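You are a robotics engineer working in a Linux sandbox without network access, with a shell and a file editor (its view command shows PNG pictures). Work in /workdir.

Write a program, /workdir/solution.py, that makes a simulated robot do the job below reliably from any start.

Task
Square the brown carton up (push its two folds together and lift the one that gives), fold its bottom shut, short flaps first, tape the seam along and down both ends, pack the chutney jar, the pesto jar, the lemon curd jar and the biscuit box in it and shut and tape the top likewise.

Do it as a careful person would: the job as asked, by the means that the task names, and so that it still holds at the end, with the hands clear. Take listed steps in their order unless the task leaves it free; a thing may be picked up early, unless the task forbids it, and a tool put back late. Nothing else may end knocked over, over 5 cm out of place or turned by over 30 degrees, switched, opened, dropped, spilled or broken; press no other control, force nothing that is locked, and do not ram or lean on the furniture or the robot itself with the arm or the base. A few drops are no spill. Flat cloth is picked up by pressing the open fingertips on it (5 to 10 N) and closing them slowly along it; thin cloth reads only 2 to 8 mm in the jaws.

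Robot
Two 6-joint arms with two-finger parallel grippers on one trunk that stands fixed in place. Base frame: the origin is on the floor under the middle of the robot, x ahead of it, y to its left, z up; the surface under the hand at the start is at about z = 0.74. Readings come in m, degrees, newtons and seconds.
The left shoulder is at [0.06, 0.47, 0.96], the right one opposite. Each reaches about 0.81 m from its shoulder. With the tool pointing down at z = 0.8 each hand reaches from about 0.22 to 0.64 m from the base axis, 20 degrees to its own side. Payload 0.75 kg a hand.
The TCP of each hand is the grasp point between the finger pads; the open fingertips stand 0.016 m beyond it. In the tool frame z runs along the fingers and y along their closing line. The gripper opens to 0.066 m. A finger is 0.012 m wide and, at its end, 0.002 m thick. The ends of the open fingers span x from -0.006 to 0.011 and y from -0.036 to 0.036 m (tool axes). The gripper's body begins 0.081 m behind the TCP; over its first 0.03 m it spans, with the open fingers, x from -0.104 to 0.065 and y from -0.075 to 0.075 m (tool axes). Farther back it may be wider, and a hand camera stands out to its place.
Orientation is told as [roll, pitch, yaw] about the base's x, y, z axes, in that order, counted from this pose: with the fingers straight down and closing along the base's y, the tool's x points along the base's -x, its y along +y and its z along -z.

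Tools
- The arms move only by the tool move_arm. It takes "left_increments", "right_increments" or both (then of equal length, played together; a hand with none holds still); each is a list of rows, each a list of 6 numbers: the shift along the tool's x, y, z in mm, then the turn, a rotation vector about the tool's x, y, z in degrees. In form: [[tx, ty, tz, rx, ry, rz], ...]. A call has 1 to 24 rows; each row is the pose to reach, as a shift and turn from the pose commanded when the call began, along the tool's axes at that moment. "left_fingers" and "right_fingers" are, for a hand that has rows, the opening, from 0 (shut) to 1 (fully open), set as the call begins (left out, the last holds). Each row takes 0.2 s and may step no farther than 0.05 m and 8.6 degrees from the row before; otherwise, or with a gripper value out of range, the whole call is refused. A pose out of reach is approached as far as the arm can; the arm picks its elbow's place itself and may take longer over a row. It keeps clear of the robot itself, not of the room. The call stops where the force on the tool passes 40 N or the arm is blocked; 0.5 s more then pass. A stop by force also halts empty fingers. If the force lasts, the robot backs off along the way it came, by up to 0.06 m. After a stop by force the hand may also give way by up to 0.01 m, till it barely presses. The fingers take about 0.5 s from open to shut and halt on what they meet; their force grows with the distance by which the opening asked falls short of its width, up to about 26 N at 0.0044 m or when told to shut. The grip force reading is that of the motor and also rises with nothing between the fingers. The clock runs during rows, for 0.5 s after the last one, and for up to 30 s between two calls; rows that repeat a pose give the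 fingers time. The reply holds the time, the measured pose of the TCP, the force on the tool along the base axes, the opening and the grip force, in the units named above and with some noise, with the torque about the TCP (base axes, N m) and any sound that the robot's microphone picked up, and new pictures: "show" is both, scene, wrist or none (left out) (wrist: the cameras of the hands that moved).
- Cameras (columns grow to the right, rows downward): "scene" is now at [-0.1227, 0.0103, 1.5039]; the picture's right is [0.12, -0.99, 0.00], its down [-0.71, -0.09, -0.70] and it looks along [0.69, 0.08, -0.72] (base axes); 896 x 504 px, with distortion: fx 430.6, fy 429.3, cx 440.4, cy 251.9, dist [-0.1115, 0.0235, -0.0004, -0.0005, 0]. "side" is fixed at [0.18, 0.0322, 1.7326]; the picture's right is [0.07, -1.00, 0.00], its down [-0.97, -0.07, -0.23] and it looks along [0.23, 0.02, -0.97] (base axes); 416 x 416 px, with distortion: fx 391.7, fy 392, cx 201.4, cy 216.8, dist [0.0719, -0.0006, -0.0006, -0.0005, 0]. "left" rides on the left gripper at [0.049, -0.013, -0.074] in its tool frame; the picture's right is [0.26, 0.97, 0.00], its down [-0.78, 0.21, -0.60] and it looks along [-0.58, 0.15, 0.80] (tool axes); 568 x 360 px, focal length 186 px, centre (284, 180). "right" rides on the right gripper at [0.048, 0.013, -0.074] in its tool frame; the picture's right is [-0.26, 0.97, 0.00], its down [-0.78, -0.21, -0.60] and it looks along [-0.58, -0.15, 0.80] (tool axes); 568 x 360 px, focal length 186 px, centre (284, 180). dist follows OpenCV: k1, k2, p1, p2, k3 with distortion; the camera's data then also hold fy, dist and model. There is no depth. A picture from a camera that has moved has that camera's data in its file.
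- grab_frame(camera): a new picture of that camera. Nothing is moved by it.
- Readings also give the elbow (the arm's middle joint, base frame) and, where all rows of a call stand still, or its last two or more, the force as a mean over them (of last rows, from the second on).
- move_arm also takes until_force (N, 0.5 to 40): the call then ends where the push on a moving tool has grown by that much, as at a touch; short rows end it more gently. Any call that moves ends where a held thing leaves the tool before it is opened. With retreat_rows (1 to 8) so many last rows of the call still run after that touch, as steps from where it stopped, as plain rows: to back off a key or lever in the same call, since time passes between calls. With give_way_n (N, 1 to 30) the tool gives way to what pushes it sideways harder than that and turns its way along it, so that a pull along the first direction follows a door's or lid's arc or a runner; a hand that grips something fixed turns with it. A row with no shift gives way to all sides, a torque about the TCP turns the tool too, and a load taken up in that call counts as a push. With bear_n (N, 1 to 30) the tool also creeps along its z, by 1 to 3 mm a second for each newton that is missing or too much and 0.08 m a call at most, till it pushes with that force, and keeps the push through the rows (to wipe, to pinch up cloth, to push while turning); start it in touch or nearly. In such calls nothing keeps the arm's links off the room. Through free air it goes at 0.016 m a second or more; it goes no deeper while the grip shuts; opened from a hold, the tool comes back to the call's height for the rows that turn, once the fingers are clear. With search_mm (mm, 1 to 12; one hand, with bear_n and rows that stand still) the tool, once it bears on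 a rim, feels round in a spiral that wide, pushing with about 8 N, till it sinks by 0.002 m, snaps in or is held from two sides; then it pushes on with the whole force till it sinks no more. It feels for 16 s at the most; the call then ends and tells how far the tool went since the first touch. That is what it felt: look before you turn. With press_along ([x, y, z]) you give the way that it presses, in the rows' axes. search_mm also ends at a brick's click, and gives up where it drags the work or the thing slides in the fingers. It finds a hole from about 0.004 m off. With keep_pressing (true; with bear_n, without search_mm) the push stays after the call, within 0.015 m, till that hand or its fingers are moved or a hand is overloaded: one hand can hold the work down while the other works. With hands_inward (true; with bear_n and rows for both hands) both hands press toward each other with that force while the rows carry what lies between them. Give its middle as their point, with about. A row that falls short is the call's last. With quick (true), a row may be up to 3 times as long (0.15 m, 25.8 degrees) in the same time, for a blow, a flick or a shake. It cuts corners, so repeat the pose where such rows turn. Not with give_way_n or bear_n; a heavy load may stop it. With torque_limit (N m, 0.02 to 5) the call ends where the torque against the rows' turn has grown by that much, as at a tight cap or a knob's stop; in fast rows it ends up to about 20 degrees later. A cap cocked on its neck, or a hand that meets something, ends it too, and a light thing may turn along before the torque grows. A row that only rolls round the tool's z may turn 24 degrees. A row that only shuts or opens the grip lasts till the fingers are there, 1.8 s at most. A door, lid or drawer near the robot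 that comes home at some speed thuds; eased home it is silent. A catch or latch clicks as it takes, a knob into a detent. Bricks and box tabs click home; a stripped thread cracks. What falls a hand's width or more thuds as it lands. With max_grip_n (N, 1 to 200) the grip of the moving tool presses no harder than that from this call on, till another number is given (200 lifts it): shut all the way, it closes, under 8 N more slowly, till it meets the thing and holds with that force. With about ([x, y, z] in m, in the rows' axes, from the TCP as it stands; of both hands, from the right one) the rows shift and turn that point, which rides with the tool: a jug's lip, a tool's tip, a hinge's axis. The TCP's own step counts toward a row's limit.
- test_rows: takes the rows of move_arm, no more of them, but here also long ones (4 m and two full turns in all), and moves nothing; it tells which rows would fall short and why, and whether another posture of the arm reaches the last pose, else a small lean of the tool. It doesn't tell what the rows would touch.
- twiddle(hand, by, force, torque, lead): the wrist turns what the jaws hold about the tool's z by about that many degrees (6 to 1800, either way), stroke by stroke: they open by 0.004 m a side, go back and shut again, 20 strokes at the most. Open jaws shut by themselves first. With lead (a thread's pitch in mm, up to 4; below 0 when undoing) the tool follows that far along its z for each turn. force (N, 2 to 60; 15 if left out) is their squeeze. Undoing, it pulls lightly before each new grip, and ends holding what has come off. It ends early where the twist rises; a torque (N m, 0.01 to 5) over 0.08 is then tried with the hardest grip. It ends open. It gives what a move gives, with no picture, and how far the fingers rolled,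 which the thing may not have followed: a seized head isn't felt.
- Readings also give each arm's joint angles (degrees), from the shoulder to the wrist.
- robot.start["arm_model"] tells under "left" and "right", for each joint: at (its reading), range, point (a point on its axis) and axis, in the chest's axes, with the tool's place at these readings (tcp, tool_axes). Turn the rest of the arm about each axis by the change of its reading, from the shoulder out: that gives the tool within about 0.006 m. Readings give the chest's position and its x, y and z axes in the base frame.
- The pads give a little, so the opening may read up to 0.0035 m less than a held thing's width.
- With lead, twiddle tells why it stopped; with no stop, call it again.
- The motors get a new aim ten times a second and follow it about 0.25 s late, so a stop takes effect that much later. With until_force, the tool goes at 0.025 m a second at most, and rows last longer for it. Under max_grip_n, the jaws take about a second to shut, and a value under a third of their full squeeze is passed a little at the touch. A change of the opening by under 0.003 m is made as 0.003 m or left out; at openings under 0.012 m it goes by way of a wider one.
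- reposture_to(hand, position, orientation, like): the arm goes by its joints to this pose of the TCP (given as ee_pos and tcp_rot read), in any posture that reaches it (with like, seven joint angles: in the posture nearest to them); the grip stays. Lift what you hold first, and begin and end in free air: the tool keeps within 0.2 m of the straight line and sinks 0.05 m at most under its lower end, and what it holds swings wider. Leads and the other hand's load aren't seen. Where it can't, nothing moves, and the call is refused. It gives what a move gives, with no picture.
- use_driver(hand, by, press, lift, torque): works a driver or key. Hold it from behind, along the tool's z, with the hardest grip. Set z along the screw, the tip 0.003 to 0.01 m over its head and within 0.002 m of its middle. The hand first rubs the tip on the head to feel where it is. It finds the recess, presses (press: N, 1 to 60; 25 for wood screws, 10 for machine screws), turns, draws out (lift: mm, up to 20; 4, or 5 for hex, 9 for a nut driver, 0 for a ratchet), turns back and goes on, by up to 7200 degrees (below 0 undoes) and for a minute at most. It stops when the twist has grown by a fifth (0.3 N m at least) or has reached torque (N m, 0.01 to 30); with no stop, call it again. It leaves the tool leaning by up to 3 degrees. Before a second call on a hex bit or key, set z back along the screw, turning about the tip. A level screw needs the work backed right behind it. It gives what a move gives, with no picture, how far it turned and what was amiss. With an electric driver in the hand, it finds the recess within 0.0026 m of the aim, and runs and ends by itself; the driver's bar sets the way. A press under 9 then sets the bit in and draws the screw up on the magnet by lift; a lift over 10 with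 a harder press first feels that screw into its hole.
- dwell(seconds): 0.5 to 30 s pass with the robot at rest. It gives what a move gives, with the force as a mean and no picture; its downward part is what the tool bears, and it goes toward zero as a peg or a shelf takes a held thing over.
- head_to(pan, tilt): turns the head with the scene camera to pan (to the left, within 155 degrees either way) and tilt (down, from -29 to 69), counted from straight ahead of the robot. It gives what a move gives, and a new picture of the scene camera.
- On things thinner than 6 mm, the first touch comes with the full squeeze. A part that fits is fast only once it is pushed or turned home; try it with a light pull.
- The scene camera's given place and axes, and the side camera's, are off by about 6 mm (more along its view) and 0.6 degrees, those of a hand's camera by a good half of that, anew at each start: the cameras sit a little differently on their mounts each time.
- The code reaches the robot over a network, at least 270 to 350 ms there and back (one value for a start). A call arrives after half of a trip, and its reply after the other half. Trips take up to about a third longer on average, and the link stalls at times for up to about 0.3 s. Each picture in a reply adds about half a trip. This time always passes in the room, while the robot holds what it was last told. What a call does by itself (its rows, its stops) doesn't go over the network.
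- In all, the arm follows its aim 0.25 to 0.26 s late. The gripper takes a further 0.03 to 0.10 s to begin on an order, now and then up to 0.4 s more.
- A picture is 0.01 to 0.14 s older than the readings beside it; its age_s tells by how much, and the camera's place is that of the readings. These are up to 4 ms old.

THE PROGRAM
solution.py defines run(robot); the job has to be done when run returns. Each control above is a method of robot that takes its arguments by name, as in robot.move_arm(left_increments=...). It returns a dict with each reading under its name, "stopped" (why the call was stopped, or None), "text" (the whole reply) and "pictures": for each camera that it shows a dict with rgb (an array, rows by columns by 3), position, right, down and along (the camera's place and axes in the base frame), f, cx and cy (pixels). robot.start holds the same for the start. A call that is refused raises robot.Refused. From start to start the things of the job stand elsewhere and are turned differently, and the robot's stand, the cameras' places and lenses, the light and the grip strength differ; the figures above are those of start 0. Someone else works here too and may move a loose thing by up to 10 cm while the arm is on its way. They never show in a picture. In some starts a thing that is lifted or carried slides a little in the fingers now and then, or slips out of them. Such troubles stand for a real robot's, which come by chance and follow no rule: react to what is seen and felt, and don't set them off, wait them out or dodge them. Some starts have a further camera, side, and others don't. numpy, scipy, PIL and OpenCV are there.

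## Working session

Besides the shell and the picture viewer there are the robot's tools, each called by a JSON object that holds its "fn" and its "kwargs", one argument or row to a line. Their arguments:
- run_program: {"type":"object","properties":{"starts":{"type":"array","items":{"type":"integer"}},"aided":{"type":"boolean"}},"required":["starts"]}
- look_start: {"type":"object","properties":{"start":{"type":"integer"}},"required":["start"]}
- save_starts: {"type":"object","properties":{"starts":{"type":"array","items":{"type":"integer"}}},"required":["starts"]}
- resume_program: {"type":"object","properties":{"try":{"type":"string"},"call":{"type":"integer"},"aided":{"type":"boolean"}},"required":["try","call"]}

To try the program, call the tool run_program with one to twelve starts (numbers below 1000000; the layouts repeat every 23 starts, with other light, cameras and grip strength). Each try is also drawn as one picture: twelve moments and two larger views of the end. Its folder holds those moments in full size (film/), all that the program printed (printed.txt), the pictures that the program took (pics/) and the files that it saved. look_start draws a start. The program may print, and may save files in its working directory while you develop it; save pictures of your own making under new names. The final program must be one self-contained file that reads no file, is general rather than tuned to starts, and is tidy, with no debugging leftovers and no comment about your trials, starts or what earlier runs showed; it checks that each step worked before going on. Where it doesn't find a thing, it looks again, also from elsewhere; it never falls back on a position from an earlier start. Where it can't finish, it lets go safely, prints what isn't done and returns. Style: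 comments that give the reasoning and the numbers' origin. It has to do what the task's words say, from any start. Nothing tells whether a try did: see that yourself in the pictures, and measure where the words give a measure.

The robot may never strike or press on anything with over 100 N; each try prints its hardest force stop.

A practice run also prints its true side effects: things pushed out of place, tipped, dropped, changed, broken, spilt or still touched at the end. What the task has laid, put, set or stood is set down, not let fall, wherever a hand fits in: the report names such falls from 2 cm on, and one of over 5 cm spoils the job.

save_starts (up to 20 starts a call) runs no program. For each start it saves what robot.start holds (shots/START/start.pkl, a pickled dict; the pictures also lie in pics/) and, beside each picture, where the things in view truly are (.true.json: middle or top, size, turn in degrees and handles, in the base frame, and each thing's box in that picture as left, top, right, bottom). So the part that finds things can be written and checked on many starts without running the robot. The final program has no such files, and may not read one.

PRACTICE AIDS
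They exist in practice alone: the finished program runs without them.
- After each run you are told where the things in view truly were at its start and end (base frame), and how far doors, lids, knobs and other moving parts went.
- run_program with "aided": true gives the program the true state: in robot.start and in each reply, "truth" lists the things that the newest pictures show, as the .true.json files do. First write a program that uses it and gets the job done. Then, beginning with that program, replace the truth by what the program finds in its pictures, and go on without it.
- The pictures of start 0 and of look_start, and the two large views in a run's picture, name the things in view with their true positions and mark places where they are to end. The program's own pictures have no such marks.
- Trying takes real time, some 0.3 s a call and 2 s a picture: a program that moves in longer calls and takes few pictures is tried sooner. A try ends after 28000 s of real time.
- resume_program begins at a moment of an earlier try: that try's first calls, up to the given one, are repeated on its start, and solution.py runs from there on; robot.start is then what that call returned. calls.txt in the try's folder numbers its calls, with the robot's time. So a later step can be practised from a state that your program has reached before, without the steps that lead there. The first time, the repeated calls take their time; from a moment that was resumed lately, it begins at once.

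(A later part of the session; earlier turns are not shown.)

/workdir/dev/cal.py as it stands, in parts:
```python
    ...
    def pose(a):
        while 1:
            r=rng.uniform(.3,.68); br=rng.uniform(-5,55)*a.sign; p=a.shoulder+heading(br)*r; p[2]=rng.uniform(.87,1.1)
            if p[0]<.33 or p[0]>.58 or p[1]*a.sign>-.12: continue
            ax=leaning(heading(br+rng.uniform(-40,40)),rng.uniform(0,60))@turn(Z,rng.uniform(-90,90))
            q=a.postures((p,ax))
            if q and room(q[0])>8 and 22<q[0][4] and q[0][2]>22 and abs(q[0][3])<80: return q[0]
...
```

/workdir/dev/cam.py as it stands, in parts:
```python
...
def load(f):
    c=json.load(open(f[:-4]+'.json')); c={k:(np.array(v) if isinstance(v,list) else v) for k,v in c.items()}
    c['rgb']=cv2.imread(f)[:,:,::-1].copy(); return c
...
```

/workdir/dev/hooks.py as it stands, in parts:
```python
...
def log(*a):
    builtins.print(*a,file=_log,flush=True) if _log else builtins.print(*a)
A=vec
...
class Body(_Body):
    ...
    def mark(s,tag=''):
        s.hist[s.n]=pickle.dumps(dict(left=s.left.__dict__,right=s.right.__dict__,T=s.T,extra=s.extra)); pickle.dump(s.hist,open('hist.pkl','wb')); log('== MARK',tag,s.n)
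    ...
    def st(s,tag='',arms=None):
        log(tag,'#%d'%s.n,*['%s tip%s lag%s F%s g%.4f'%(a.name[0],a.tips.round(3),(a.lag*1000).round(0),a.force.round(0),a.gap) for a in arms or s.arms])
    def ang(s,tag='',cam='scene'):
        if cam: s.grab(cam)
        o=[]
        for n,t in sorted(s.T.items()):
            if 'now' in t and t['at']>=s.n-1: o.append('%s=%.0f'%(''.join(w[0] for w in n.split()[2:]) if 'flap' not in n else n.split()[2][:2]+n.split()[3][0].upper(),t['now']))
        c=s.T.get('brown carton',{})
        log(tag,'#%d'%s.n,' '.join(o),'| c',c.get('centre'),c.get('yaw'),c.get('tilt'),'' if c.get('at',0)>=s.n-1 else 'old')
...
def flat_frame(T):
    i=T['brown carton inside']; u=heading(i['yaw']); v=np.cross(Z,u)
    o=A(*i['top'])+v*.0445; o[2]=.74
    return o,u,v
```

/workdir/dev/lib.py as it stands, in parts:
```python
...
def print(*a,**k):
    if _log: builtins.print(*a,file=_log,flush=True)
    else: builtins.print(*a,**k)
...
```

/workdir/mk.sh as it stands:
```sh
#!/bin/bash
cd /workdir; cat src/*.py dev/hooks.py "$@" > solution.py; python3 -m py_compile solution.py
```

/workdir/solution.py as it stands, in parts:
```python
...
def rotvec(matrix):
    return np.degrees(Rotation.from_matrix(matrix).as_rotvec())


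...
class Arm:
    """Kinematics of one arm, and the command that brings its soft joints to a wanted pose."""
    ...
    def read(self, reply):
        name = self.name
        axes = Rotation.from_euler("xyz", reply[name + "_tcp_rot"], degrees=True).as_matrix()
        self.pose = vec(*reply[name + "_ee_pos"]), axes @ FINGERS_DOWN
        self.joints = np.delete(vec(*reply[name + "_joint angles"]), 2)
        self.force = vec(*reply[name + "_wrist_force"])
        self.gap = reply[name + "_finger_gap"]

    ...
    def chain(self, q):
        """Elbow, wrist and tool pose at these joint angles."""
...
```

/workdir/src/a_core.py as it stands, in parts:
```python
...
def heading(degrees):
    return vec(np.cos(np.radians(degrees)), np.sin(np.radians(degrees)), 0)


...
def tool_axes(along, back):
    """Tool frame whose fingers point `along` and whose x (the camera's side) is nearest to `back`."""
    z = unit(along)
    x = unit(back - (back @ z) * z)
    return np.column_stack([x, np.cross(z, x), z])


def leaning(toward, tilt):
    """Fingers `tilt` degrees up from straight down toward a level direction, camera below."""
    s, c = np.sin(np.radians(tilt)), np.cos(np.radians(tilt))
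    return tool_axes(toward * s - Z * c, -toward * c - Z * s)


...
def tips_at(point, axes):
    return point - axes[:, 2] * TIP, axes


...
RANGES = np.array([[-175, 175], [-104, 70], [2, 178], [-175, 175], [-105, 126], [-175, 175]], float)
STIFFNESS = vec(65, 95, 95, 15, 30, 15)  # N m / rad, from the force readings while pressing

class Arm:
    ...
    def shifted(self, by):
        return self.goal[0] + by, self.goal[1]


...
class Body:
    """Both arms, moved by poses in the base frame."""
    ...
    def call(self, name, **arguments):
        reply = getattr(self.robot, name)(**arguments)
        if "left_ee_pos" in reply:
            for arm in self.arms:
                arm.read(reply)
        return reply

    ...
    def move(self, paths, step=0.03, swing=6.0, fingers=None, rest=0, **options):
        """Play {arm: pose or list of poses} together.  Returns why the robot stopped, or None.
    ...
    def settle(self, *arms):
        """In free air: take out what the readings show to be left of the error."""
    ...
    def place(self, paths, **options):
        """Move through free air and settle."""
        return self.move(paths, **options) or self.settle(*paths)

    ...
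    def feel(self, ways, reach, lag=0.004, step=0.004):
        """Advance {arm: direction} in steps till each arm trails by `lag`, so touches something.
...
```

{"fn": "resume_program", "kwargs": {
  "try": "022_start0",
  "call": 9,
  "aided": true
}}

```text
start 0: the program ran to its end; ended at 95 s after 50 calls; force stops 0; side effects: none; picture: runs/023_start0/film.png
truly, at the start (base frame, m): brown carton middle [0.358, 0.006, 0.742], turned -72.0 degrees; chutney jar middle [0.684, 0.192, 0.778], turned 73.0 degrees; brown carton inside top [0.316, -0.008, 0.818], turned -72.0 degrees; pesto jar middle [0.605, 0.204, 0.778], turned 82.0 degrees; lemon curd jar middle [0.526, 0.217, 0.778], turned 91.0 degrees; biscuit box middle [0.447, 0.229, 0.774], turned 81.0 degrees; brown carton back bottom flap middle [0.319, -0.164, 0.751], turned to 0.0 degrees (shut 90.0, open 0.0); brown carton back wall middle [0.404, -0.137, 0.751], turned to 178.0 degrees (shut 90.0, open 0.0); brown carton front bottom flap middle [0.274, -0.021, 0.742], turned to 0.0 degrees (shut 90.0, open 0.0); brown carton left bottom flap middle [0.27, 0.004, 0.748], turned to 0.0 degrees (shut 90.0, open 0.0); brown carton left wall middle [0.351, 0.03, 0.748], turned to 2.0 degrees (shut 90.0, open 0.0); brown carton back top flap middle [0.488, -0.11, 0.751], turned to 0.0 degrees (shut 90.0, open 0.0); brown carton front top flap middle [0.443, 0.033, 0.742], turned to 0.0 degrees (shut 90.0, open 0.0); brown carton left top flap middle [0.432, 0.055, 0.748], turned to 0.0 degrees (shut 90.0, open 0.0); pantry tray middle [0.558, 0.212, 0.746], turned 81.0 degrees
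truly, at the end (base frame, m): brown carton middle [0.398, -0.111, 0.742], turned -90.0 degrees; chutney jar middle [0.684, 0.192, 0.778], turned 73.0 degrees; brown carton inside top [0.353, -0.111, 0.818], turned -90.0 degrees; pesto jar middle [0.605, 0.204, 0.778], turned 82.0 degrees; lemon curd jar middle [0.526, 0.217, 0.778], turned 91.0 degrees; biscuit box middle [0.447, 0.229, 0.774], turned 81.0 degrees; brown carton back wall middle [0.398, -0.261, 0.751], turned to 178.0 degrees (shut 90.0, open 0.0); brown carton back bottom flap middle [0.309, -0.261, 0.751], turned to 0.0 degrees (shut 90.0, open 0.0); brown carton back top flap middle [0.487, -0.261, 0.751], turned to 0.0 degrees (shut 90.0, open 0.0); brown carton left wall middle [0.398, -0.086, 0.748], turned to 2.0 degrees (shut 90.0, open 0.0); brown carton left bottom flap middle [0.313, -0.086, 0.748], turned to 0.0 degrees (shut 90.0, open 0.0); brown carton front bottom flap middle [0.309, -0.111, 0.742], turned to 0.1 degrees (shut 90.0, open 0.0); brown carton left top flap middle [0.483, -0.086, 0.748], turned to 0.0 degrees (shut 90.0, open 0.0); brown carton front top flap middle [0.487, -0.111, 0.742], turned to 0.0 degrees (shut 90.0, open 0.0); pantry tray middle [0.558, 0.212, 0.746], turned 81.0 degrees; red tape gun middle [0.528, -0.489, 0.769], turned -14.0 degrees
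truly, parts that move: brown carton back bottom flap turns from 90 (shut) to 0 (open) degrees: 0 at the start, 0 to 0 on the way, 0 at the end; brown carton back wall turns from 90 (shut) to 0 (open) degrees: 178 at the start, 178 to 178 on the way, 178 at the end; brown carton front bottom flap turns from 90 (shut) to 0 (open) degrees: 0 at the start, 0 to 0.1 on the way, 0.1 at the end; brown carton left bottom flap turns from 90 (shut) to 0 (open) degrees: 0 at the start, 0 to 0 on the way, 0 at the end; brown carton left wall turns from 90 (shut) to 0 (open) degrees: 2 at the start, 2 to 2 on the way, 2 at the end; brown carton back top flap turns from 90 (shut) to 0 (open) degrees: 0 at the start, 0 to 0 on the way, 0 at the end; brown carton front top flap turns from 90 (shut) to 0 (open) degrees: 0 at the start, 0 to 0 on the way, 0 at the end; brown carton left top flap turns from 90 (shut) to 0 (open) degrees: 0 at the start, 0 to 0 on the way, 0 at the end
```

```bash
cd /workdir; W=170 ./L; python3 dev/mont.py last scene .8 4 300,100,720,420 -13:-1
```

```text
/workdir/runs/023_start0/ 00:57
above #12 l tip[0.393 0.018 0.755] lag[0. 1. 1.] F[ 3. -2. -2.] g0.0000 r tip[ 0.392 -0.338  0.768] lag[ 1. -1.  1.] F[ 1. -0.  3.] g0.0659
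[ 11.1  21.4 123.1  31.   36.  -14.5]
down #19 l tip[0.392 0.018 0.742] lag[ 1.  1. -4.] F[-4.  6.  5.] g0.0000 r tip[ 0.393 -0.339  0.752] lag[ 0.  0. -4.] F[-9. -6. 26.] g0.0655
up #20 l tip[0.392 0.018 0.743] lag[ 1.  1. -0.] F[ 5. -5. -4.] g0.0000 r tip[ 0.392 -0.338  0.752] lag[ 1. -0.  1.] F[ 2. -0. -0.] g0.0657
in #21 l tip[0.393 0.007 0.745] lag[ 0.  0. -2.] F[-6.  8.  2.] g0.0000 r tip[ 0.395 -0.317  0.753] lag[-2. -0.  0.] F[-5. -2.  2.] g0.0659
== MARK  21
4N #22 l tip[ 0.384 -0.008  0.75 ] lag[ 9. 14. -7.] F[-4.  6.  2.] g0.0000 r tip[ 0.395 -0.305  0.754] lag[ -1. -11.  -1.] F[-4. -2.  2.] g0.0659
lift #23 l tip[ 0.384 -0.008  0.75 ] lag[ 9. 15. -7.] F[-4.  5.  2.] g0.0000 r tip[ 0.393 -0.304  0.796] lag[  0. -13.  -2.] F[ 0. -0. -5.] g0.0659
 #24 baB=0 baT=0 bw=178 frB=0 frT=0 leB=0 leT=0 lw=2 | c [0.392, -0.086, 0.742] -90.0 0 
8 #25 l tip[ 0.375 -0.025  0.755] lag[ 18.  31. -11.] F[-2.  3. -1.] g0.0000 r tip[ 0.391 -0.292  0.8  ] lag[  2. -24.  -6.] F[ 2.  1. -4.] g0.0659
 #26 baB=0 baT=0 bw=178 frB=0 frT=0 leB=0 leT=0 lw=2 | c [0.392, -0.086, 0.742] -90.0 0 
12 #27 l tip[ 0.366 -0.041  0.76 ] lag[ 27.  47. -17.] F[ 1. -1. -2.] g0.0000 r tip[ 0.39  -0.28   0.804] lag[  3. -36. -10.] F[ 2.  1. -5.] g0.0659
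 #28 baB=0 baT=0 bw=178 frB=0 frT=0 leB=0 leT=0 lw=2 | c [0.392, -0.086, 0.742] -90.0 0 
16 #29 l tip[ 0.358 -0.059  0.769] lag[ 35.  64. -25.] F[-1.  2. -2.] g0.0000 r tip[ 0.387 -0.269  0.807] lag[  5. -47. -13.] F[ 0.  0. -4.] g0.0659
 #30 baB=0 baT=0 bw=178 frB=0 frT=0 leB=0 leT=0 lw=2 | c [0.392, -0.086, 0.742] -90.0 0 
20 #31 l tip[ 0.348 -0.073  0.775] lag[ 45.  77. -31.] F[ 0. -2. -4.] g0.0000 r tip[ 0.384 -0.257  0.81 ] lag[  8. -58. -16.] F[ 0. -0. -4.] g0.0659
 #32 baB=0 baT=0 bw=178 frB=0 frT=0 leB=0 leT=0 lw=2 | c [0.392, -0.086, 0.742] -90.0 0 
12 #33 l tip[ 0.371 -0.046  0.767] lag[ 22.  51. -23.] F[ 5. -7. -2.] g0.0000 r tip[ 0.392 -0.278  0.807] lag[  1. -38. -13.] F[ 1.  1. -2.] g0.0659
 #34 baB=0 baT=0 bw=178 frB=0 frT=0 leB=0 leT=0 lw=2 | c [0.392, -0.086, 0.742] -90.0 0 
4 #35 l tip[ 0.388 -0.014  0.755] lag[  5.  20. -12.] F[ 2. -4. -0.] g0.0000 r tip[ 0.398 -0.3    0.803] lag[ -4. -16. -10.] F[ 5.  1. -2.] g0.0659
 #36 baB=0 baT=0 bw=178 frB=0 frT=0 leB=0 leT=0 lw=2 | c [0.392, -0.086, 0.742] -90.0 0 
== MARK  36
35 #37 l tip[ 0.385 -0.005  0.75 ] lag[ 8. 11. -7.] F[  7. -10.  -3.] g0.0000 r tip[ 0.393 -0.28   0.845] lag[ 0. -7. -2.] F[ 0. -0. -5.] g0.0659
 #38 baB=0 baT=0 bw=178 frB=0 frT=0 leB=0 leT=0 lw=2 | c [0.392, -0.083, 0.742] -90.0 0 
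50 #39 l tip[ 0.39  -0.02   0.752] lag[ 3.  7. -7.] F[ 8. -8. -4.] g0.0000 r tip[ 0.394 -0.275  0.873] lag[-1. -6. -3.] F[ 2.  2. -4.] g0.0659
 #40 baB=0 baT=0 bw=178 frB=0 frT=0 leB=0 leT=0 lw=2 | c [0.395, -0.097, 0.742] -90.0 0 
65 #41 l tip[ 0.391 -0.047  0.754] lag[ 2.  4. -6.] F[-0.  2.  5.] g0.0000 r tip[ 0.392 -0.271  0.885] lag[ 1. -6. -2.] F[ 1. -0. -5.] g0.0659
 #42 baB=0 baT=0 bw=178 frB=0 frT=0 leB=0 leT=0 lw=2 | c [0.397, -0.105, 0.742] -90.0 0 
80 #43 l tip[ 0.388 -0.079  0.757] lag[ 5.  6. -6.] F[-6.  7.  5.] g0.0000 r tip[ 0.393 -0.261  0.88 ] lag[ 1. -8. -3.] F[-6. -3. -1.] g0.0659
 #44 baB=0 baT=0 bw=178 frB=0 frT=0 leB=0 leT=0 lw=2 | c [0.398, -0.112, 0.742] -90.0 0 
== MARK  44
L away #47 baB=0 baT=0 bw=178 frB=0 frT=0 leB=0 leT=0 lw=2 | c [0.398, -0.111, 0.742] -90.0 0 
100 #48 r tip[ 0.393 -0.22   0.879] lag[ 0. -1. -1.] F[-5. -4. -0.] g0.0659
 #49 baB=0 baT=0 bw=178 frB=0 frT=0 leB=0 leT=0 lw=2 | c [0.398, -0.111, 0.742] -90.0 0 
== MARK  49
120 #50 r tip[ 0.395 -0.17   0.86 ] lag[-2. -2. -0.] F[-5. -4.  0.] g0.0659
 #51 baB=0 baT=0 bw=178 frB=0 frT=0 leB=0 leT=0 lw=2 | c [0.398, -0.111, 0.742] -90.0 0 
== MARK  51
135 #52 r tip[ 0.394 -0.14   0.836] lag[-1. -1.  0.] F[-5. -5.  2.] g0.0659
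 #53 baB=0 baT=0 bw=178 frB=0 frT=0 leB=0 leT=0 lw=2 | c [0.398, -0.111, 0.742] -90.0 0 
== MARK  53
148 #54 r tip[ 0.394 -0.12   0.812] lag[-1.  0. -2.] F[-5. -6.  2.] g0.0659
 #55 baB=0 baT=0 bw=178 frB=0 frT=0 leB=0 leT=0 lw=2 | c [0.398, -0.111, 0.742] -90.0 0 
== MARK  55
released #57 baB=0 baT=0 bw=178 frB=0 frT=0 leB=0 leT=0 lw=2 | c [0.398, -0.111, 0.742] -90.0 0 
== MARK  57
later #59 baB=0 baT=0 bw=178 frB=0 frT=0 leB=0 leT=0 lw=2 | c [0.398, -0.111, 0.742] -90.0 0 
/workdir/runs/023_start0 12 (1344, 768)
```

View /workdir/v/m.png

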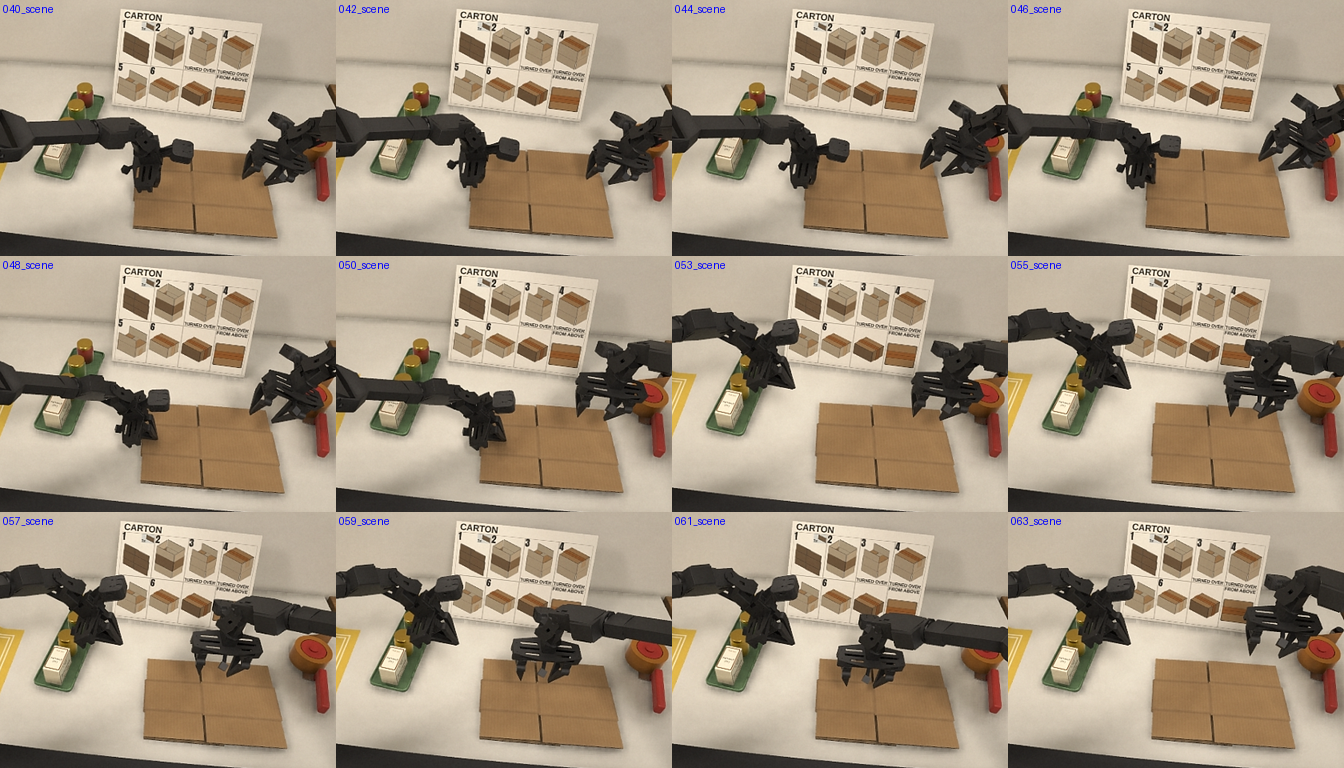

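```bash
cd /workdir; cat > dev/e6.py <<'E'
def cframe(b):
    c=b.T['brown carton']; u=heading(c['yaw']); return A(*c['centre'][:2],.74),u,np.cross(Z,u)
def run(robot):
    b=Body(robot); o,u,v=flat_frame(b.T); L,R=b.arms
    o1,u1=A(.39,-.10,.74),heading(-70)
    def pads(o,u,z): return {L:tips_at(o-u*.07+Z*z,leaning(u,12)),R:tips_at(o+u*.2+Z*z,leaning(-u,12))}
    b.place(pads(o,u,.035))
    b.move(pads(o,u,.008),step=.008); b.st('press')
    b.move(pads(o1+u1*.008,u1,.008),step=.012); b.st('dragged')
    b.move({a:(a.pose[0]+Z*.005,a.goal[1]) for a in b.arms}); b.move({a:a.shifted(Z*.05) for a in b.arms}); b.ang(); b.mark()
    o,u,v=cframe(b); Apt=o-u*.1; B=o+u*.1; C=o+u*.25
    def hook(tip,tilt):
        s,c=np.sin(np.radians(tilt)),np.cos(np.radians(tilt)); ax=tool_axes(-u*s-Z*c,-v); up=-u*c+Z*s
        return tips_at(tip+up*.034,ax)
    b.move({L:tips_at(Apt-u*.025+Z*.06,leaning(u,15)),R:hook(C+u*.025+Z*.06,18)},fingers={L:0,R:1})
    b.place({L:tips_at(Apt-u*.016+Z*.016,leaning(u,15)),R:hook(C+u*.016+Z*.018,18)}); b.st('above'); log(R.joints)
    b.feel({L:-Z,R:-Z},.03,lag=.003,step=.003); b.st('down')
    b.move({a:(a.goal[0]+Z*(a.pose[0][2]-a.goal[0][2]+(.0015 if a is R else -.004)),a.goal[1]) for a in b.arms}); b.st('up')
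    b.feel({R:-u},.07,lag=.010,step=.008); b.st('in'); b.mark()
    R.goal=(R.pose[0],R.goal[1]); R.push=-u*4
    b.move({R:R.shifted(Z*.04-u*.003)},step=.01); b.st('lift'); b.ang()
    for f in (8,12,16,20,12,4):
        R.push=-u*f; b.move({R:R.goal},rest=2); b.st(f); b.ang()
    b.mark(); o,u,v=cframe(b); B=o+u*.1
    lt=L.tips
    def at(a,r,tilt,dz=0,s=0):
        t=np.radians(a); return hook(B+u*s+r*(np.cos(t)*u+Z*np.sin(t))+Z*(.006+dz),tilt)
    R.push=-u*2
    for a,r,t,s,tl in((35,.143,25,0,15),(50,.14,30,.0,25),(65,.135,25,.03,38),(80,.128,8,.07,42)):
        b.move({R:at(a,r,t,s=s),L:tips_at(lt+u*s+Z*(.008 if a>40 else 0),leaning(u,tl))},step=.012); b.st(a); b.ang()
    b.mark(); R.push*=0
    b.move({L:L.shifted(-u*.02+Z*.04)}); b.move({L:L.shifted(-u*.1+Z*.15)}); b.ang('L away')
    for a in (100,120,135,148):
        b.move({R:at(a,.15,4,-.018,s)},step=.012); b.st(a,[R]); b.ang(); b.mark()
    b.move({R:[at(120,.15,4,-.01,s),at(90,.15,4,.01,s),at(90,.15,4,.04,s)]},step=.015); b.ang('released'); b.mark()
    b.call('dwell',seconds=20); b.ang('later')
E
./mk.sh dev/e6.py
```

```text
(no output)
```

{"fn": "run_program", "kwargs": {
  "starts": [0],
  "aided": true
}}

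```text
start 0: the program crashed; ended at 45 s after 35 calls; force stops 0; side effects: carton is still touched; carton right is still touched; picture: runs/024_start0/film.png
truly, at the start (base frame, m): brown carton middle [0.358, 0.006, 0.742], turned -72.0 degrees; chutney jar middle [0.684, 0.192, 0.778], turned 73.0 degrees; brown carton inside top [0.316, -0.008, 0.818], turned -72.0 degrees; pesto jar middle [0.605, 0.204, 0.778], turned 82.0 degrees; lemon curd jar middle [0.526, 0.217, 0.778], turned 91.0 degrees; biscuit box middle [0.447, 0.229, 0.774], turned 81.0 degrees; brown carton back bottom flap middle [0.319, -0.164, 0.751], turned to 0.0 degrees (shut 90.0, open 0.0); brown carton back wall middle [0.404, -0.137, 0.751], turned to 178.0 degrees (shut 90.0, open 0.0); brown carton front bottom flap middle [0.274, -0.021, 0.742], turned to 0.0 degrees (shut 90.0, open 0.0); brown carton left bottom flap middle [0.27, 0.004, 0.748], turned to 0.0 degrees (shut 90.0, open 0.0); brown carton left wall middle [0.351, 0.03, 0.748], turned to 2.0 degrees (shut 90.0, open 0.0); brown carton back top flap middle [0.488, -0.11, 0.751], turned to 0.0 degrees (shut 90.0, open 0.0); brown carton front top flap middle [0.443, 0.033, 0.742], turned to 0.0 degrees (shut 90.0, open 0.0); brown carton left top flap middle [0.432, 0.055, 0.748], turned to 0.0 degrees (shut 90.0, open 0.0); pantry tray middle [0.558, 0.212, 0.746], turned 81.0 degrees
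truly, at the end (base frame, m): brown carton middle [0.383, -0.08, 0.755], turned -68.0 degrees; chutney jar middle [0.684, 0.192, 0.778], turned 73.0 degrees; brown carton inside top [0.338, -0.087, 0.831], turned -68.0 degrees; pesto jar middle [0.605, 0.204, 0.778], turned 82.0 degrees; lemon curd jar middle [0.526, 0.217, 0.778], turned 91.0 degrees; biscuit box middle [0.447, 0.229, 0.774], turned 81.0 degrees; brown carton back wall middle [0.439, -0.216, 0.785], turned to 178.0 degrees (shut 90.0, open 0.0); brown carton left wall middle [0.374, -0.056, 0.758], turned to 2.0 degrees (shut 90.0, open 0.0); brown carton right bottom flap middle [0.37, -0.272, 0.782], turned to 0.0 degrees (shut 90.0, open 0.0); brown carton left top flap middle [0.452, -0.024, 0.758], turned to 0.0 degrees (shut 90.0, open 0.0); brown carton back top flap middle [0.521, -0.183, 0.785], turned to 0.0 degrees (shut 90.0, open 0.0); brown carton left bottom flap middle [0.295, -0.088, 0.758], turned to 0.0 degrees (shut 90.0, open 0.0); brown carton back bottom flap middle [0.356, -0.25, 0.785], turned to 0.0 degrees (shut 90.0, open 0.0); brown carton front top flap middle [0.466, -0.046, 0.755], turned to 0.0 degrees (shut 90.0, open 0.0); brown carton front bottom flap middle [0.301, -0.113, 0.755], turned to 0.0 degrees (shut 90.0, open 0.0); red tape gun middle [0.528, -0.489, 0.769], turned -14.0 degrees
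truly, parts that move: brown carton back bottom flap turns from 90 (shut) to 0 (open) degrees: 0 at the start, 0 to 0 on the way, 0 at the end; brown carton back wall turns from 90 (shut) to 0 (open) degrees: 178 at the start, 178 to 178 on the way, 178 at the end; brown carton front bottom flap turns from 90 (shut) to 0 (open) degrees: 0 at the start, 0 to 0 on the way, 0 at the end; brown carton left bottom flap turns from 90 (shut) to 0 (open) degrees: 0 at the start, 0 to 0 on the way, 0 at the end; brown carton left wall turns from 90 (shut) to 0 (open) degrees: 2 at the start, 2 to 2 on the way, 2 at the end; brown carton back top flap turns from 90 (shut) to 0 (open) degrees: 0 at the start, 0 to 0 on the way, 0 at the end; brown carton front top flap turns from 90 (shut) to 0 (open) degrees: 0 at the start, 0 to 0 on the way, 0 at the end; brown carton left top flap turns from 90 (shut) to 0 (open) degrees: 0 at the start, 0 to 0 on the way, 0 at the end
Traceback (most recent call last):
  File "solution.py", line 360, in run
    R.push=-u*f; b.move({R:R.goal},rest=2); b.st(f); b.ang()
                 ~~~~~~^^^^^^^^^^^^^^^^^^^
  File "solution.py", line 228, in move
    return self.send({arm: poses + poses[-1:] * rest for arm, poses in rows.items()}, fingers, **options)
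           ~~~~~~~~~^^^^^^^^^^^^^^^^^^^^^^^^^^^^^^^^^^^^^^^^^^^^^^^^^^^^^^^^^^^^^^^^^^^^^^^^^^^^^^^^^^^^^
  File "solution.py", line 239, in send
    stopped = self.call("move_arm", **arguments)["stopped"]
              ~~~~~~~~~^^^^^^^^^^^^^^^^^^^^^^^^^
  File "solution.py", line 313, in call
    r=_Body.call(s,name,**k); s.n+=1; s.note(r)
  File "solution.py", line 199, in call
    reply = getattr(self.robot, name)(**arguments)
Refused: row 1 steps farther than a row can; nothing moved
```

```bash
cd /workdir; W=150 ./L; python3 dev/mont.py last scene .8 4 300,100,720,420 -13:-1
```

```text
/workdir/runs/024_start0/ 00:59
press #5 l tip[0.338 0.07  0.754] lag[-1.  2. -6.] F[-4.  6. 13.] g0.0659 r tip[ 0.421 -0.186  0.753] lag[-1.  1. -5.] F[-4. -4. 19.] g0.0659
dragged #6 l tip[ 0.37  -0.043  0.753] lag[-1.  1. -5.] F[-7. 10.  7.] g0.0659 r tip[ 0.461 -0.286  0.755] lag[-0. -9. -7.] F[-4.  3.  6.] g0.0657
 #9 baB=0 baT=0 bw=178 frB=0 frT=0 leB=0 leT=0 lw=2 | c [0.39, -0.1, 0.742] -69.0 0 
== MARK  9
above #12 l tip[0.347 0.007 0.754] lag[2. 1. 2.] F[ 6. -7. -4.] g0.0000 r tip[ 0.474 -0.318  0.768] lag[-1. -0.  1.] F[-6. -2.  2.] g0.0659
[ 11.7  35.2  96.1  22.   53.8 -23.4]
down #19 l tip[0.345 0.01  0.743] lag[ 3. -1. -5.] F[-4.  7. 12.] g0.0000 r tip[ 0.475 -0.318  0.752] lag[-1.  0. -4.] F[-11.  -4.  17.] g0.0653
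up #20 l tip[0.345 0.01  0.743] lag[ 3. -1. -4.] F[-4.  8. 16.] g0.0000 r tip[ 0.474 -0.318  0.752] lag[-1. -0.  1.] F[ 1. -1. -4.] g0.0659
in #26 l tip[0.347 0.008 0.743] lag[ 1. -0. -4.] F[-1.  3.  8.] g0.0000 r tip[ 0.463 -0.287  0.752] lag[-7. 13.  1.] F[10. -3. -5.] g0.0659
== MARK  26
lift #27 l tip[0.349 0.009 0.743] lag[-0. -1. -4.] F[-2.  3. 10.] g0.0000 r tip[ 0.464 -0.283  0.793] lag[-2. -0. -1.] F[ 1. -6. -5.] g0.0659
 #28 baB=0 baT=0 bw=178 frB=0 frT=0 leB=0 leT=0 lw=2 | c [0.383, -0.083, 0.753] -68.0 7 
8 #29 l tip[0.349 0.009 0.743] lag[-0. -1. -4.] F[-2.  4. 11.] g0.0000 r tip[ 0.466 -0.282  0.797] lag[-3. -1. -5.] F[  4. -13.  -2.] g0.0659
 #30 baB=0 baT=0 bw=178 frB=0 frT=0 leB=0 leT=0 lw=2 | c [0.383, -0.082, 0.754] -68.0 7 
12 #31 l tip[0.349 0.01  0.743] lag[-0. -2. -4.] F[-2.  7. 13.] g0.0000 r tip[ 0.467 -0.281  0.8  ] lag[-5. -2. -8.] F[ 10. -18.  -1.] g0.0661
 #32 baB=0 baT=0 bw=178 frB=0 frT=0 leB=0 leT=0 lw=2 | c [0.383, -0.082, 0.755] -68.0 8 
STOPPED 33 stopped in row 3 (right hand): the arm was blocked (hand on something outside); the commanded pose is now the 
16 #33 l tip[0.348 0.012 0.743] lag[ 0. -4. -4.] F[-3.  5.  1.] g0.0000 r tip[ 0.469 -0.279  0.803] lag[0. 0. 0.] F[ 0. -0. -0.] g0.0659
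 #34 baB=0 baT=0 bw=178 frB=0 frT=0 leB=0 leT=0 lw=2 | c [0.383, -0.08, 0.755] -68.0 8 
/workdir/runs/024_start0 5 (1344, 512)
```

View /workdir/v/m.png

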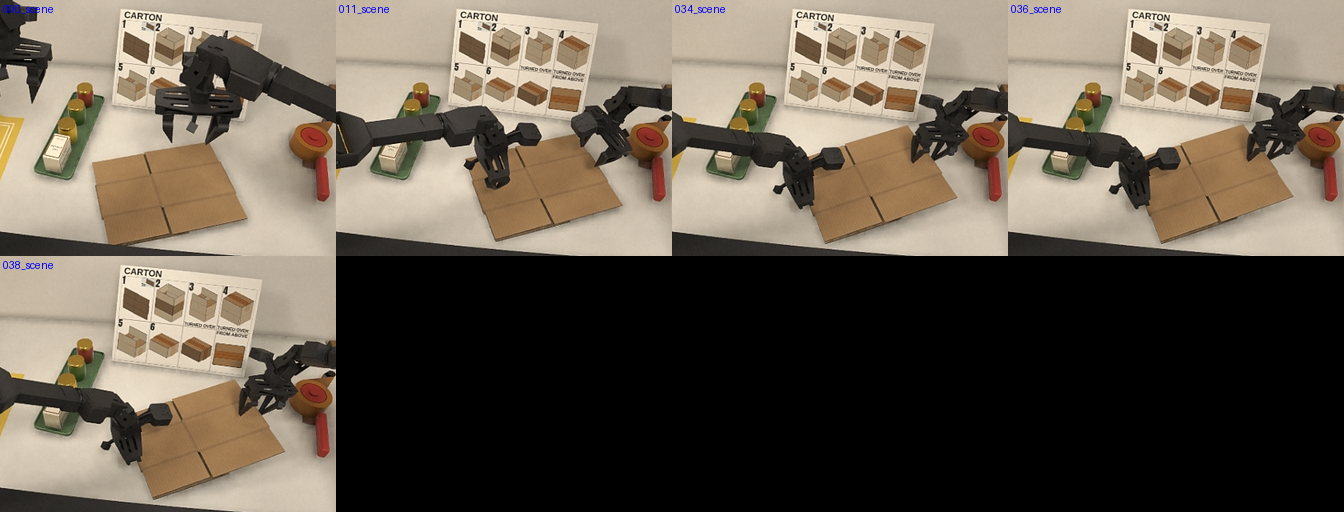

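```bash
cd /workdir
cat > dev/an5.py <<'E'
exec(open('/workdir/solution.py').read())
import sys
def jac(a,q):
    p,R=a.chain(q)[2]; J=[]
    for i in range(6):
        d=np.zeros(6); d[i]=.01; p2,R2=a.chain(q+d)[2]; J.append(np.r_[(p2-p),np.radians(rotvec(R2@R.T))]/np.radians(.01))
    return np.array(J).T
E=[];T=[]
for f in glob.glob('/workdir/runs/*/stiff.pkl'):
    f=open(f,'rb')
    while 1:
        try: d=pickle.load(f)
        except EOFError: break
        for nm,cmd,q,F,M in d:
            a=Arm(nm)
            if cmd is None: continue
            E.append(np.radians(q-cmd)); T.append(jac(a,q).T@np.r_[F,M])
E=np.array(E);T=np.array(T)
for i in range(6):
    w=np.polyfit(T[:,i],E[:,i],1); print(i,(1/w[0]).round(1),np.degrees(w[1]).round(2),np.degrees(E[:,i].std()).round(2),np.degrees((E[:,i]-np.polyval(w,T[:,i])).std()).round(2))
E
python3 dev/an5.py
```

```text
0 92.6 0.01 0.75 0.28
1 228.4 0.98 0.81 0.59
2 323.3 0.37 0.36 0.24
3 78.4 -0.2 0.42 0.27
4 389.9 0.18 0.39 0.35
5 22.1 0.12 0.34 0.3
```

```bash
cd /workdir; cat >> dev/an5.py <<'E'
for i in np.argsort(-np.abs(T[:,:3]).max(1))[:60:3]: print(np.degrees(E[i]).round(1),T[i].round(2))
for i in np.argsort(-np.abs(T[:,0]))[:6]: print(np.degrees(E[i]).round(1),T[i].round(2))
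E
python3 dev/an5.py | tail -26
```

```text
[-6.1  1.3  0.4 -3.1 -0.8 -0.5] [-8.98 -0.29 -1.66 -3.44 -2.08 -0.17]
[-0.1  0.1  0.4 -0.3  0.8  0.4] [ 0.08 -6.6  -1.52 -0.04  1.07 -0.05]
[-0.1  0.2  0.3 -0.4  0.9  0.4] [-0.31 -6.05 -0.47 -0.14  1.58 -0.04]
[-0.4  0.1  0.5 -0.3  0.1  0.3] [-0.99 -5.51 -0.99 -0.18  0.7   0.01]
[-0.2 -0.4  0.2 -0.2  0.7 -0.2] [-0.02 -4.8  -0.42  0.08  1.11 -0.06]
[-0.3 -0.2  0.  -0.6  0.6  0.9] [-0.69 -4.34  0.42 -0.39  1.39  0.06]
[ 0.1  2.1  0.2 -0.2  0.1  0. ] [-0.13 -0.02 -3.23  0.09 -2.39 -0.01]
[ 0.   0.1  0.4 -0.6  0.5  0.7] [-0.29 -2.94  1.3  -0.37  2.    0.1 ]
[ 0.1  1.9 -0.2 -0.8  0.6  0.3] [-0.97 -0.05 -2.75  0.04 -1.83 -0.05]
[-2.2  1.9  0.7 -0.7 -0.3  0. ] [-2.61  2.2   1.18 -1.09 -0.49  0.11]
[-0.3  1.9 -0.  -0.2  0.3 -0.4] [-0.85  0.13 -2.52 -0.01 -1.63 -0.07]
[-0.2  0.1  0.9  0.2 -0.2 -0.2] [-0.01  0.72  2.43 -0.15  1.13  0.02]
[-0.1  0.5  0.6  0.1  0.6 -0.2] [-0.04  0.3   2.36 -0.03  1.72 -0.01]
[-0.1  0.1  0.2 -0.6  0.8  0.7] [-0.42 -2.27  0.99 -0.03  1.37  0.06]
[-0.1  0.   1.1  0.3 -0.5 -0.3] [-0.25  0.39  2.17 -0.16  1.12  0.01]
[-0.1  0.5  0.4  0.1  0.2 -0.3] [0.09 0.38 2.13 0.04 1.22 0.01]
[ 0.   0.3  0.7 -0.4  0.3  0.4] [-0.09  0.04  2.09 -0.31  1.51  0.02]
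[-0.1  1.7  0.9  0.  -0.5 -0.4] [-0.22  2.05  0.93 -0.2  -0.31  0.01]
[ 0.   0.2  0.9 -0.3 -0.2  0.3] [ 0.2   0.11  1.98 -0.14  1.15  0.05]
[-0.2  0.2  0.4 -0.1  0.3  0.1] [ 0.58 -1.97  1.59  0.33  2.08  0.03]
[-6.1  1.3  0.4 -3.1 -0.8 -0.5] [-8.98 -0.29 -1.66 -3.44 -2.08 -0.17]
[-4.1  1.5  0.4 -2.2 -0.5  0. ] [-5.91  0.9   0.36 -2.64 -0.97 -0.15]
[-2.   1.9 -0.1 -0.6  0.2 -0.1] [-2.77  0.58 -2.21 -0.63 -1.81  0.03]
[-2.2  1.9  0.7 -0.7 -0.3  0. ] [-2.61  2.2   1.18 -1.09 -0.49  0.11]
[-0.9  1.9 -0.3 -0.5  0.3 -0. ] [-1.89  0.24 -1.98 -0.27 -1.45  0.06]
[ 1.1  0.4  0.4  0.5 -0.2  1.2] [ 1.83 -2.05 -0.05  0.86  0.78  0.2 ]
```

```bash
cd /workdir; sed -i 's/STIFFNESS = vec(65, 95, 95, 15, 30, 15)/STIFFNESS = vec(84, 265, 240, 64, 120, 20)/' src/a_core.py; cat > dev/e6.py <<'E'
def cframe(b):
    c=b.T['brown carton']; u=heading(c['yaw']); return A(*c['centre'][:2],.74),u,np.cross(Z,u)
def run(robot):
    b=Body(robot,resume=('024',9)); L,R=b.arms
    o,u,v=cframe(b); Apt=o-u*.1; B=o+u*.1; C=o+u*.25
    def hook(tip,tilt):
        s,c=np.sin(np.radians(tilt)),np.cos(np.radians(tilt)); ax=tool_axes(-u*s-Z*c,-v); up=-u*c+Z*s
        return tips_at(tip+up*.034,ax)
    b.move({L:tips_at(Apt-u*.025+Z*.06,leaning(u,15)),R:hook(C+u*.025+Z*.06,35)},fingers={L:0,R:1})
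    b.place({L:tips_at(Apt-u*.016+Z*.016,leaning(u,15)),R:hook(C+u*.016+Z*.018,35)})
    b.feel({L:-Z,R:-Z},.03,lag=.003,step=.003); b.st('down')
    b.move({a:(a.goal[0]+Z*(a.pose[0][2]-a.goal[0][2]+(.008 if a is R else -.004)),a.goal[1]) for a in b.arms}); b.settle(R); b.st('up')
    b.feel({R:-u},.07,lag=.007,step=.008); b.st('in'); b.mark()
    R.goal=(R.pose[0],R.goal[1]); R.push=-u*5
    b.move({R:R.shifted(Z*.04-u*.003)},step=.01); b.st('lift'); b.ang()
    for f in (8,12,16,20):
        R.push=-u*f; b.move({R:R.goal},rest=2); b.st(f,[R]); b.ang()
        if b.T['brown carton left wall']['now']>5: break
    else: return
    R.push=-u*4; b.move({R:R.goal})
    b.mark(); o,u,v=cframe(b); B=o+u*.1
    lt=L.tips
    def at(a,r,tilt,dz=0,s=0):
        t=np.radians(a); return hook(B+u*s+r*(np.cos(t)*u+Z*np.sin(t))+Z*(.006+dz),tilt)
    R.push=-u*2
    for a,r,t,s,tl in((35,.145,35,0,15),(50,.14,35,.0,25),(65,.135,25,.03,38),(80,.128,8,.07,42)):
        b.move({R:at(a,r,t,s=s),L:tips_at(lt+u*s+Z*(.008 if a>40 else 0),leaning(u,tl))},step=.012); b.st(a); b.ang()
    b.mark(); R.push*=0
    b.move({L:L.shifted(-u*.02+Z*.04)}); b.move({L:L.shifted(-u*.1+Z*.15)}); b.ang('L away')
    for a in (100,120,135,148):
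        b.move({R:at(a,.15,4,-.012,s)},step=.012); b.st(a,[R]); b.ang(); b.mark()
    b.move({R:[at(120,.15,4,-.005,s),at(90,.15,4,.01,s),at(90,.15,4,.04,s)]},step=.015); b.ang('released'); b.mark()
    b.call('dwell',seconds=20); b.ang('later')
E
./mk.sh dev/e6.py
```

```text
(no output)
```

{"fn": "resume_program", "kwargs": {
  "try": "024_start0",
  "call": 9,
  "aided": true
}}

```text
start 0: the program ran to its end; ended at 92 s after 48 calls; force stops 1, the hardest at 48 N; side effects: none; picture: runs/025_start0/film.png
truly, at the start (base frame, m): brown carton middle [0.358, 0.006, 0.742], turned -72.0 degrees; chutney jar middle [0.684, 0.192, 0.778], turned 73.0 degrees; brown carton inside top [0.316, -0.008, 0.818], turned -72.0 degrees; pesto jar middle [0.605, 0.204, 0.778], turned 82.0 degrees; lemon curd jar middle [0.526, 0.217, 0.778], turned 91.0 degrees; biscuit box middle [0.447, 0.229, 0.774], turned 81.0 degrees; brown carton back bottom flap middle [0.319, -0.164, 0.751], turned to 0.0 degrees (shut 90.0, open 0.0); brown carton back wall middle [0.404, -0.137, 0.751], turned to 178.0 degrees (shut 90.0, open 0.0); brown carton front bottom flap middle [0.274, -0.021, 0.742], turned to 0.0 degrees (shut 90.0, open 0.0); brown carton left bottom flap middle [0.27, 0.004, 0.748], turned to 0.0 degrees (shut 90.0, open 0.0); brown carton left wall middle [0.351, 0.03, 0.748], turned to 2.0 degrees (shut 90.0, open 0.0); brown carton back top flap middle [0.488, -0.11, 0.751], turned to 0.0 degrees (shut 90.0, open 0.0); brown carton front top flap middle [0.443, 0.033, 0.742], turned to 0.0 degrees (shut 90.0, open 0.0); brown carton left top flap middle [0.432, 0.055, 0.748], turned to 0.0 degrees (shut 90.0, open 0.0);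 pantry tray middle [0.558, 0.212, 0.746], turned 81.0 degrees
truly, at the end (base frame, m): brown carton middle [0.404, -0.138, 0.742], turned -64.0 degrees; chutney jar middle [0.684, 0.192, 0.778], turned 73.0 degrees; pesto jar middle [0.605, 0.204, 0.778], turned 82.0 degrees; lemon curd jar middle [0.526, 0.217, 0.778], turned 91.0 degrees; biscuit box middle [0.447, 0.229, 0.774], turned 81.0 degrees; brown carton back wall middle [0.407, -0.143, 0.895], turned to 92.4 degrees (shut 90.0, open 0.0); brown carton back bottom flap middle [0.327, -0.183, 0.895], turned to 0.0 degrees (shut 90.0, open 0.0); brown carton back top flap middle [0.486, -0.104, 0.895], turned to 0.0 degrees (shut 90.0, open 0.0); brown carton right wall middle [0.451, -0.232, 0.819], turned to 87.6 degrees (shut 90.0, open 0.0); brown carton right bottom flap middle [0.375, -0.27, 0.818], turned to 0.0 degrees (shut 90.0, open 0.0); brown carton right top flap middle [0.527, -0.194, 0.818], turned to 0.0 degrees (shut 90.0, open 0.0); brown carton left wall middle [0.36, -0.05, 0.819], turned to 87.6 degrees (shut 90.0, open 0.0); brown carton left top flap middle [0.436, -0.012, 0.819], turned to 0.0 degrees (shut 90.0, open 0.0); brown carton left bottom flap middle [0.284, -0.087, 0.819], turned to 0.0 degrees (shut 90.0, open 0.0); brown carton front bottom flap middle [0.325, -0.178, 0.743], turned to 1.2 degrees (shut 90.0, open 0.0); brown carton front top flap middle [0.484, -0.098, 0.742], turned to 0.1 degrees (shut 90.0, open 0.0)
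truly, parts that move: brown carton back bottom flap turns from 90 (shut) to 0 (open) degrees: 0 at the start, 0 to 0 on the way, 0 at the end; brown carton back wall turns from 90 (shut) to 0 (open) degrees: 178 at the start, 45 to 178 on the way, 92.4 at the end; brown carton front bottom flap turns from 90 (shut) to 0 (open) degrees: 0 at the start, 0 to 1.6 on the way, 1.2 at the end; brown carton left bottom flap turns from 90 (shut) to 0 (open) degrees: 0 at the start, 0 to 0 on the way, 0 at the end; brown carton left wall turns from 90 (shut) to 0 (open) degrees: 2 at the start, 2 to 135 on the way, 87.6 at the end; brown carton back top flap turns from 90 (shut) to 0 (open) degrees: 0 at the start, 0 to 0 on the way, 0 at the end; brown carton front top flap turns from 90 (shut) to 0 (open) degrees: 0 at the start, 0 to 0.2 on the way, 0.1 at the end; brown carton left top flap turns from 90 (shut) to 0 (open) degrees: 0 at the start, 0 to 0 on the way, 0 at the end
```

```bash
cd /workdir; W=150 ./L; python3 dev/mont.py last scene .8 4 300,100,720,420 -13:-1
```

```text
/workdir/runs/025_start0/ 01:03
down #18 l tip[0.347 0.008 0.742] lag[ 1.  1. -4.] F[-5.  8.  9.] g0.0000 r tip[ 0.475 -0.322  0.764] lag[ 1.  0. -4.] F[-16.  -4.  20.] g0.0640
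up #20 l tip[0.347 0.008 0.743] lag[ 2.  1. -4.] F[-3.  4. 12.] g0.0000 r tip[ 0.476 -0.321  0.772] lag[-0. -1. -1.] F[ 8.  2. -5.] g0.0659
in #25 l tip[0.348 0.007 0.743] lag[ 1.  2. -4.] F[-1.  3.  7.] g0.0000 r tip[ 0.465 -0.293  0.772] lag[-4.  8. -1.] F[ 9. -2. -4.] g0.0659
== MARK  25
lift #26 l tip[0.348 0.007 0.743] lag[ 1.  2. -4.] F[-1.  3.  7.] g0.0000 r tip[ 0.466 -0.289  0.814] lag[-2. -0. -1.] F[ 2. -4. -5.] g0.0659
 #27 baB=0 baT=0 bw=178 frB=0 frT=0 leB=0 leT=0 lw=2 | c [0.384, -0.085, 0.753] -69.0 7 
8 #28 r tip[ 0.466 -0.289  0.816] lag[-2. -1. -4.] F[ 7. -6. -4.] g0.0659
 #29 baB=0 baT=0 bw=178 frB=0 frT=0 leB=0 leT=0 lw=2 | c [0.384, -0.085, 0.754] -68.0 7 
12 #30 r tip[ 0.466 -0.288  0.818] lag[-2. -1. -5.] F[ 3. -9. -2.] g0.0659
 #31 baB=0 baT=0 bw=178 frB=0 frT=0 leB=0 leT=0 lw=2 | c [0.384, -0.085, 0.755] -68.0 7 
16 #32 r tip[ 0.466 -0.286  0.818] lag[-2. -3. -6.] F[  5. -11.  -2.] g0.0659
 #33 baB=0 baT=0 bw=161 frB=0 frT=0 leB=0 leT=0 lw=19 riB=0 | c [0.385, -0.085, 0.743] -68.0 1 
== MARK  34
35 #35 l tip[0.347 0.01  0.743] lag[ 1. -3. -0.] F[-1.  2. -4.] g0.0000 r tip[ 0.465 -0.277  0.851] lag[-8. 15. -2.] F[ 2. -6. -4.] g0.0659
 #36 baB=0 baT=0 bw=168 frB=0 frT=0 leB=0 leT=0 lw=12 riB=0 | c [0.384, -0.081, 0.757] -68.0 9 
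50 #37 l tip[0.347 0.013 0.744] lag[ 1. -6.  6.] F[ 4. -4. -5.] g0.0000 r tip[ 0.452 -0.242  0.877] lag[-6.  6. -4.] F[ 6. -3. -2.] g0.0659
 #38 baB=0 baT=0 bw=132 frB=0 frT=0 leB=0 leT=0 lw=48 riB=-0 | c [0.384, -0.08, 0.743] -68.0 1 
STOPPED 39 stopped in row 3 (left hand): the force on the tool passed its limit at 48 N (the readings are from after the 
65 #39 l tip[ 0.354 -0.001  0.746] lag[0. 0. 0.] F[-0. -1. -1.] g0.0000 r tip[ 0.459 -0.247  0.888] lag[0. 0. 0.] F[ 2. -1.  1.] g0.0659
 #40 baB=0 baT=-0 bw=131 frB=0 frT=0 leB=0 leT=0 lw=49 riB=-0 | c [0.394, -0.094, 0.749] -67.0 2 
80 #41 l tip[ 0.381 -0.051  0.752] lag[-7. -7. -2.] F[-7. 12.  4.] g0.0000 r tip[ 0.457 -0.237  0.895] lag[-12.   6. -18.] F[-3. -7. 13.] g0.0659
 #42 baB=0 baT=-0 bw=98 frB=1 frT=0 leB=0 leT=0 lw=82 riB=-0 | c [0.419, -0.145, 0.748] -67.0 3 
== MARK  42
L away #45 baB=0 baT=0 bw=101 frB=0 frT=0 leB=0 leT=0 lw=79 riB=-0 | c [0.419, -0.145, 0.742] -67.0 0 
100 #46 r tip[ 0.427 -0.181  0.893] lag[-1. -6. -9.] F[-4. -4.  3.] g0.0659
 #47 baB=0 baT=0 bw=77 frB=2 frT=0 leB=0 leT=0 lw=103 riB=-0 | c [0.419, -0.145, 0.743] -67.0 1 
== MARK  47
120 #48 r tip[ 0.407 -0.136  0.873] lag[ 1. -6. -7.] F[-4. -6.  2.] g0.0659
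 #49 baB=0 baT=0 bw=56 frB=2 frT=0 leB=0 leT=0 lw=124 riB=-0 riT=-0 rw=124 | c [0.418, -0.144, 0.743] -66.0 2 
== MARK  49
135 #50 r tip[ 0.398 -0.11   0.853] lag[ -2.  -3. -11.] F[-6. -9.  8.] g0.0659
 #51 baB=0 baT=0 bw=45 frB=1 frT=0 leB=0 lw=135 riB=-0 riT=-0 rw=135 | c [0.414, -0.14, 0.742] -65.0 0 
== MARK  51
148 #52 r tip[ 0.405 -0.091  0.853] lag[-16.  -1. -37.] F[ -9. -15.  30.] g0.0659
 #53 baB=0 baT=0 bw=45 frB=1 frT=0 leB=0 lw=135 riB=-0 riT=-0 rw=135 | c [0.42, -0.121, 0.742] -66.0 0 
== MARK  53
released #55 baB=0 baT=0 bw=92 frB=1 frT=0 leB=0 leT=0 lw=88 riB=0 riT=0 rw=88 | c [0.404, -0.138, 0.742] -64.0 0 
== MARK  55
later #57 baB=0 baT=0 bw=92 frB=1 frT=0 leB=0 leT=0 lw=88 riB=0 | c [0.404, -0.138, 0.742] -64.0 0 
/workdir/runs/025_start0 12 (1344, 768)
```

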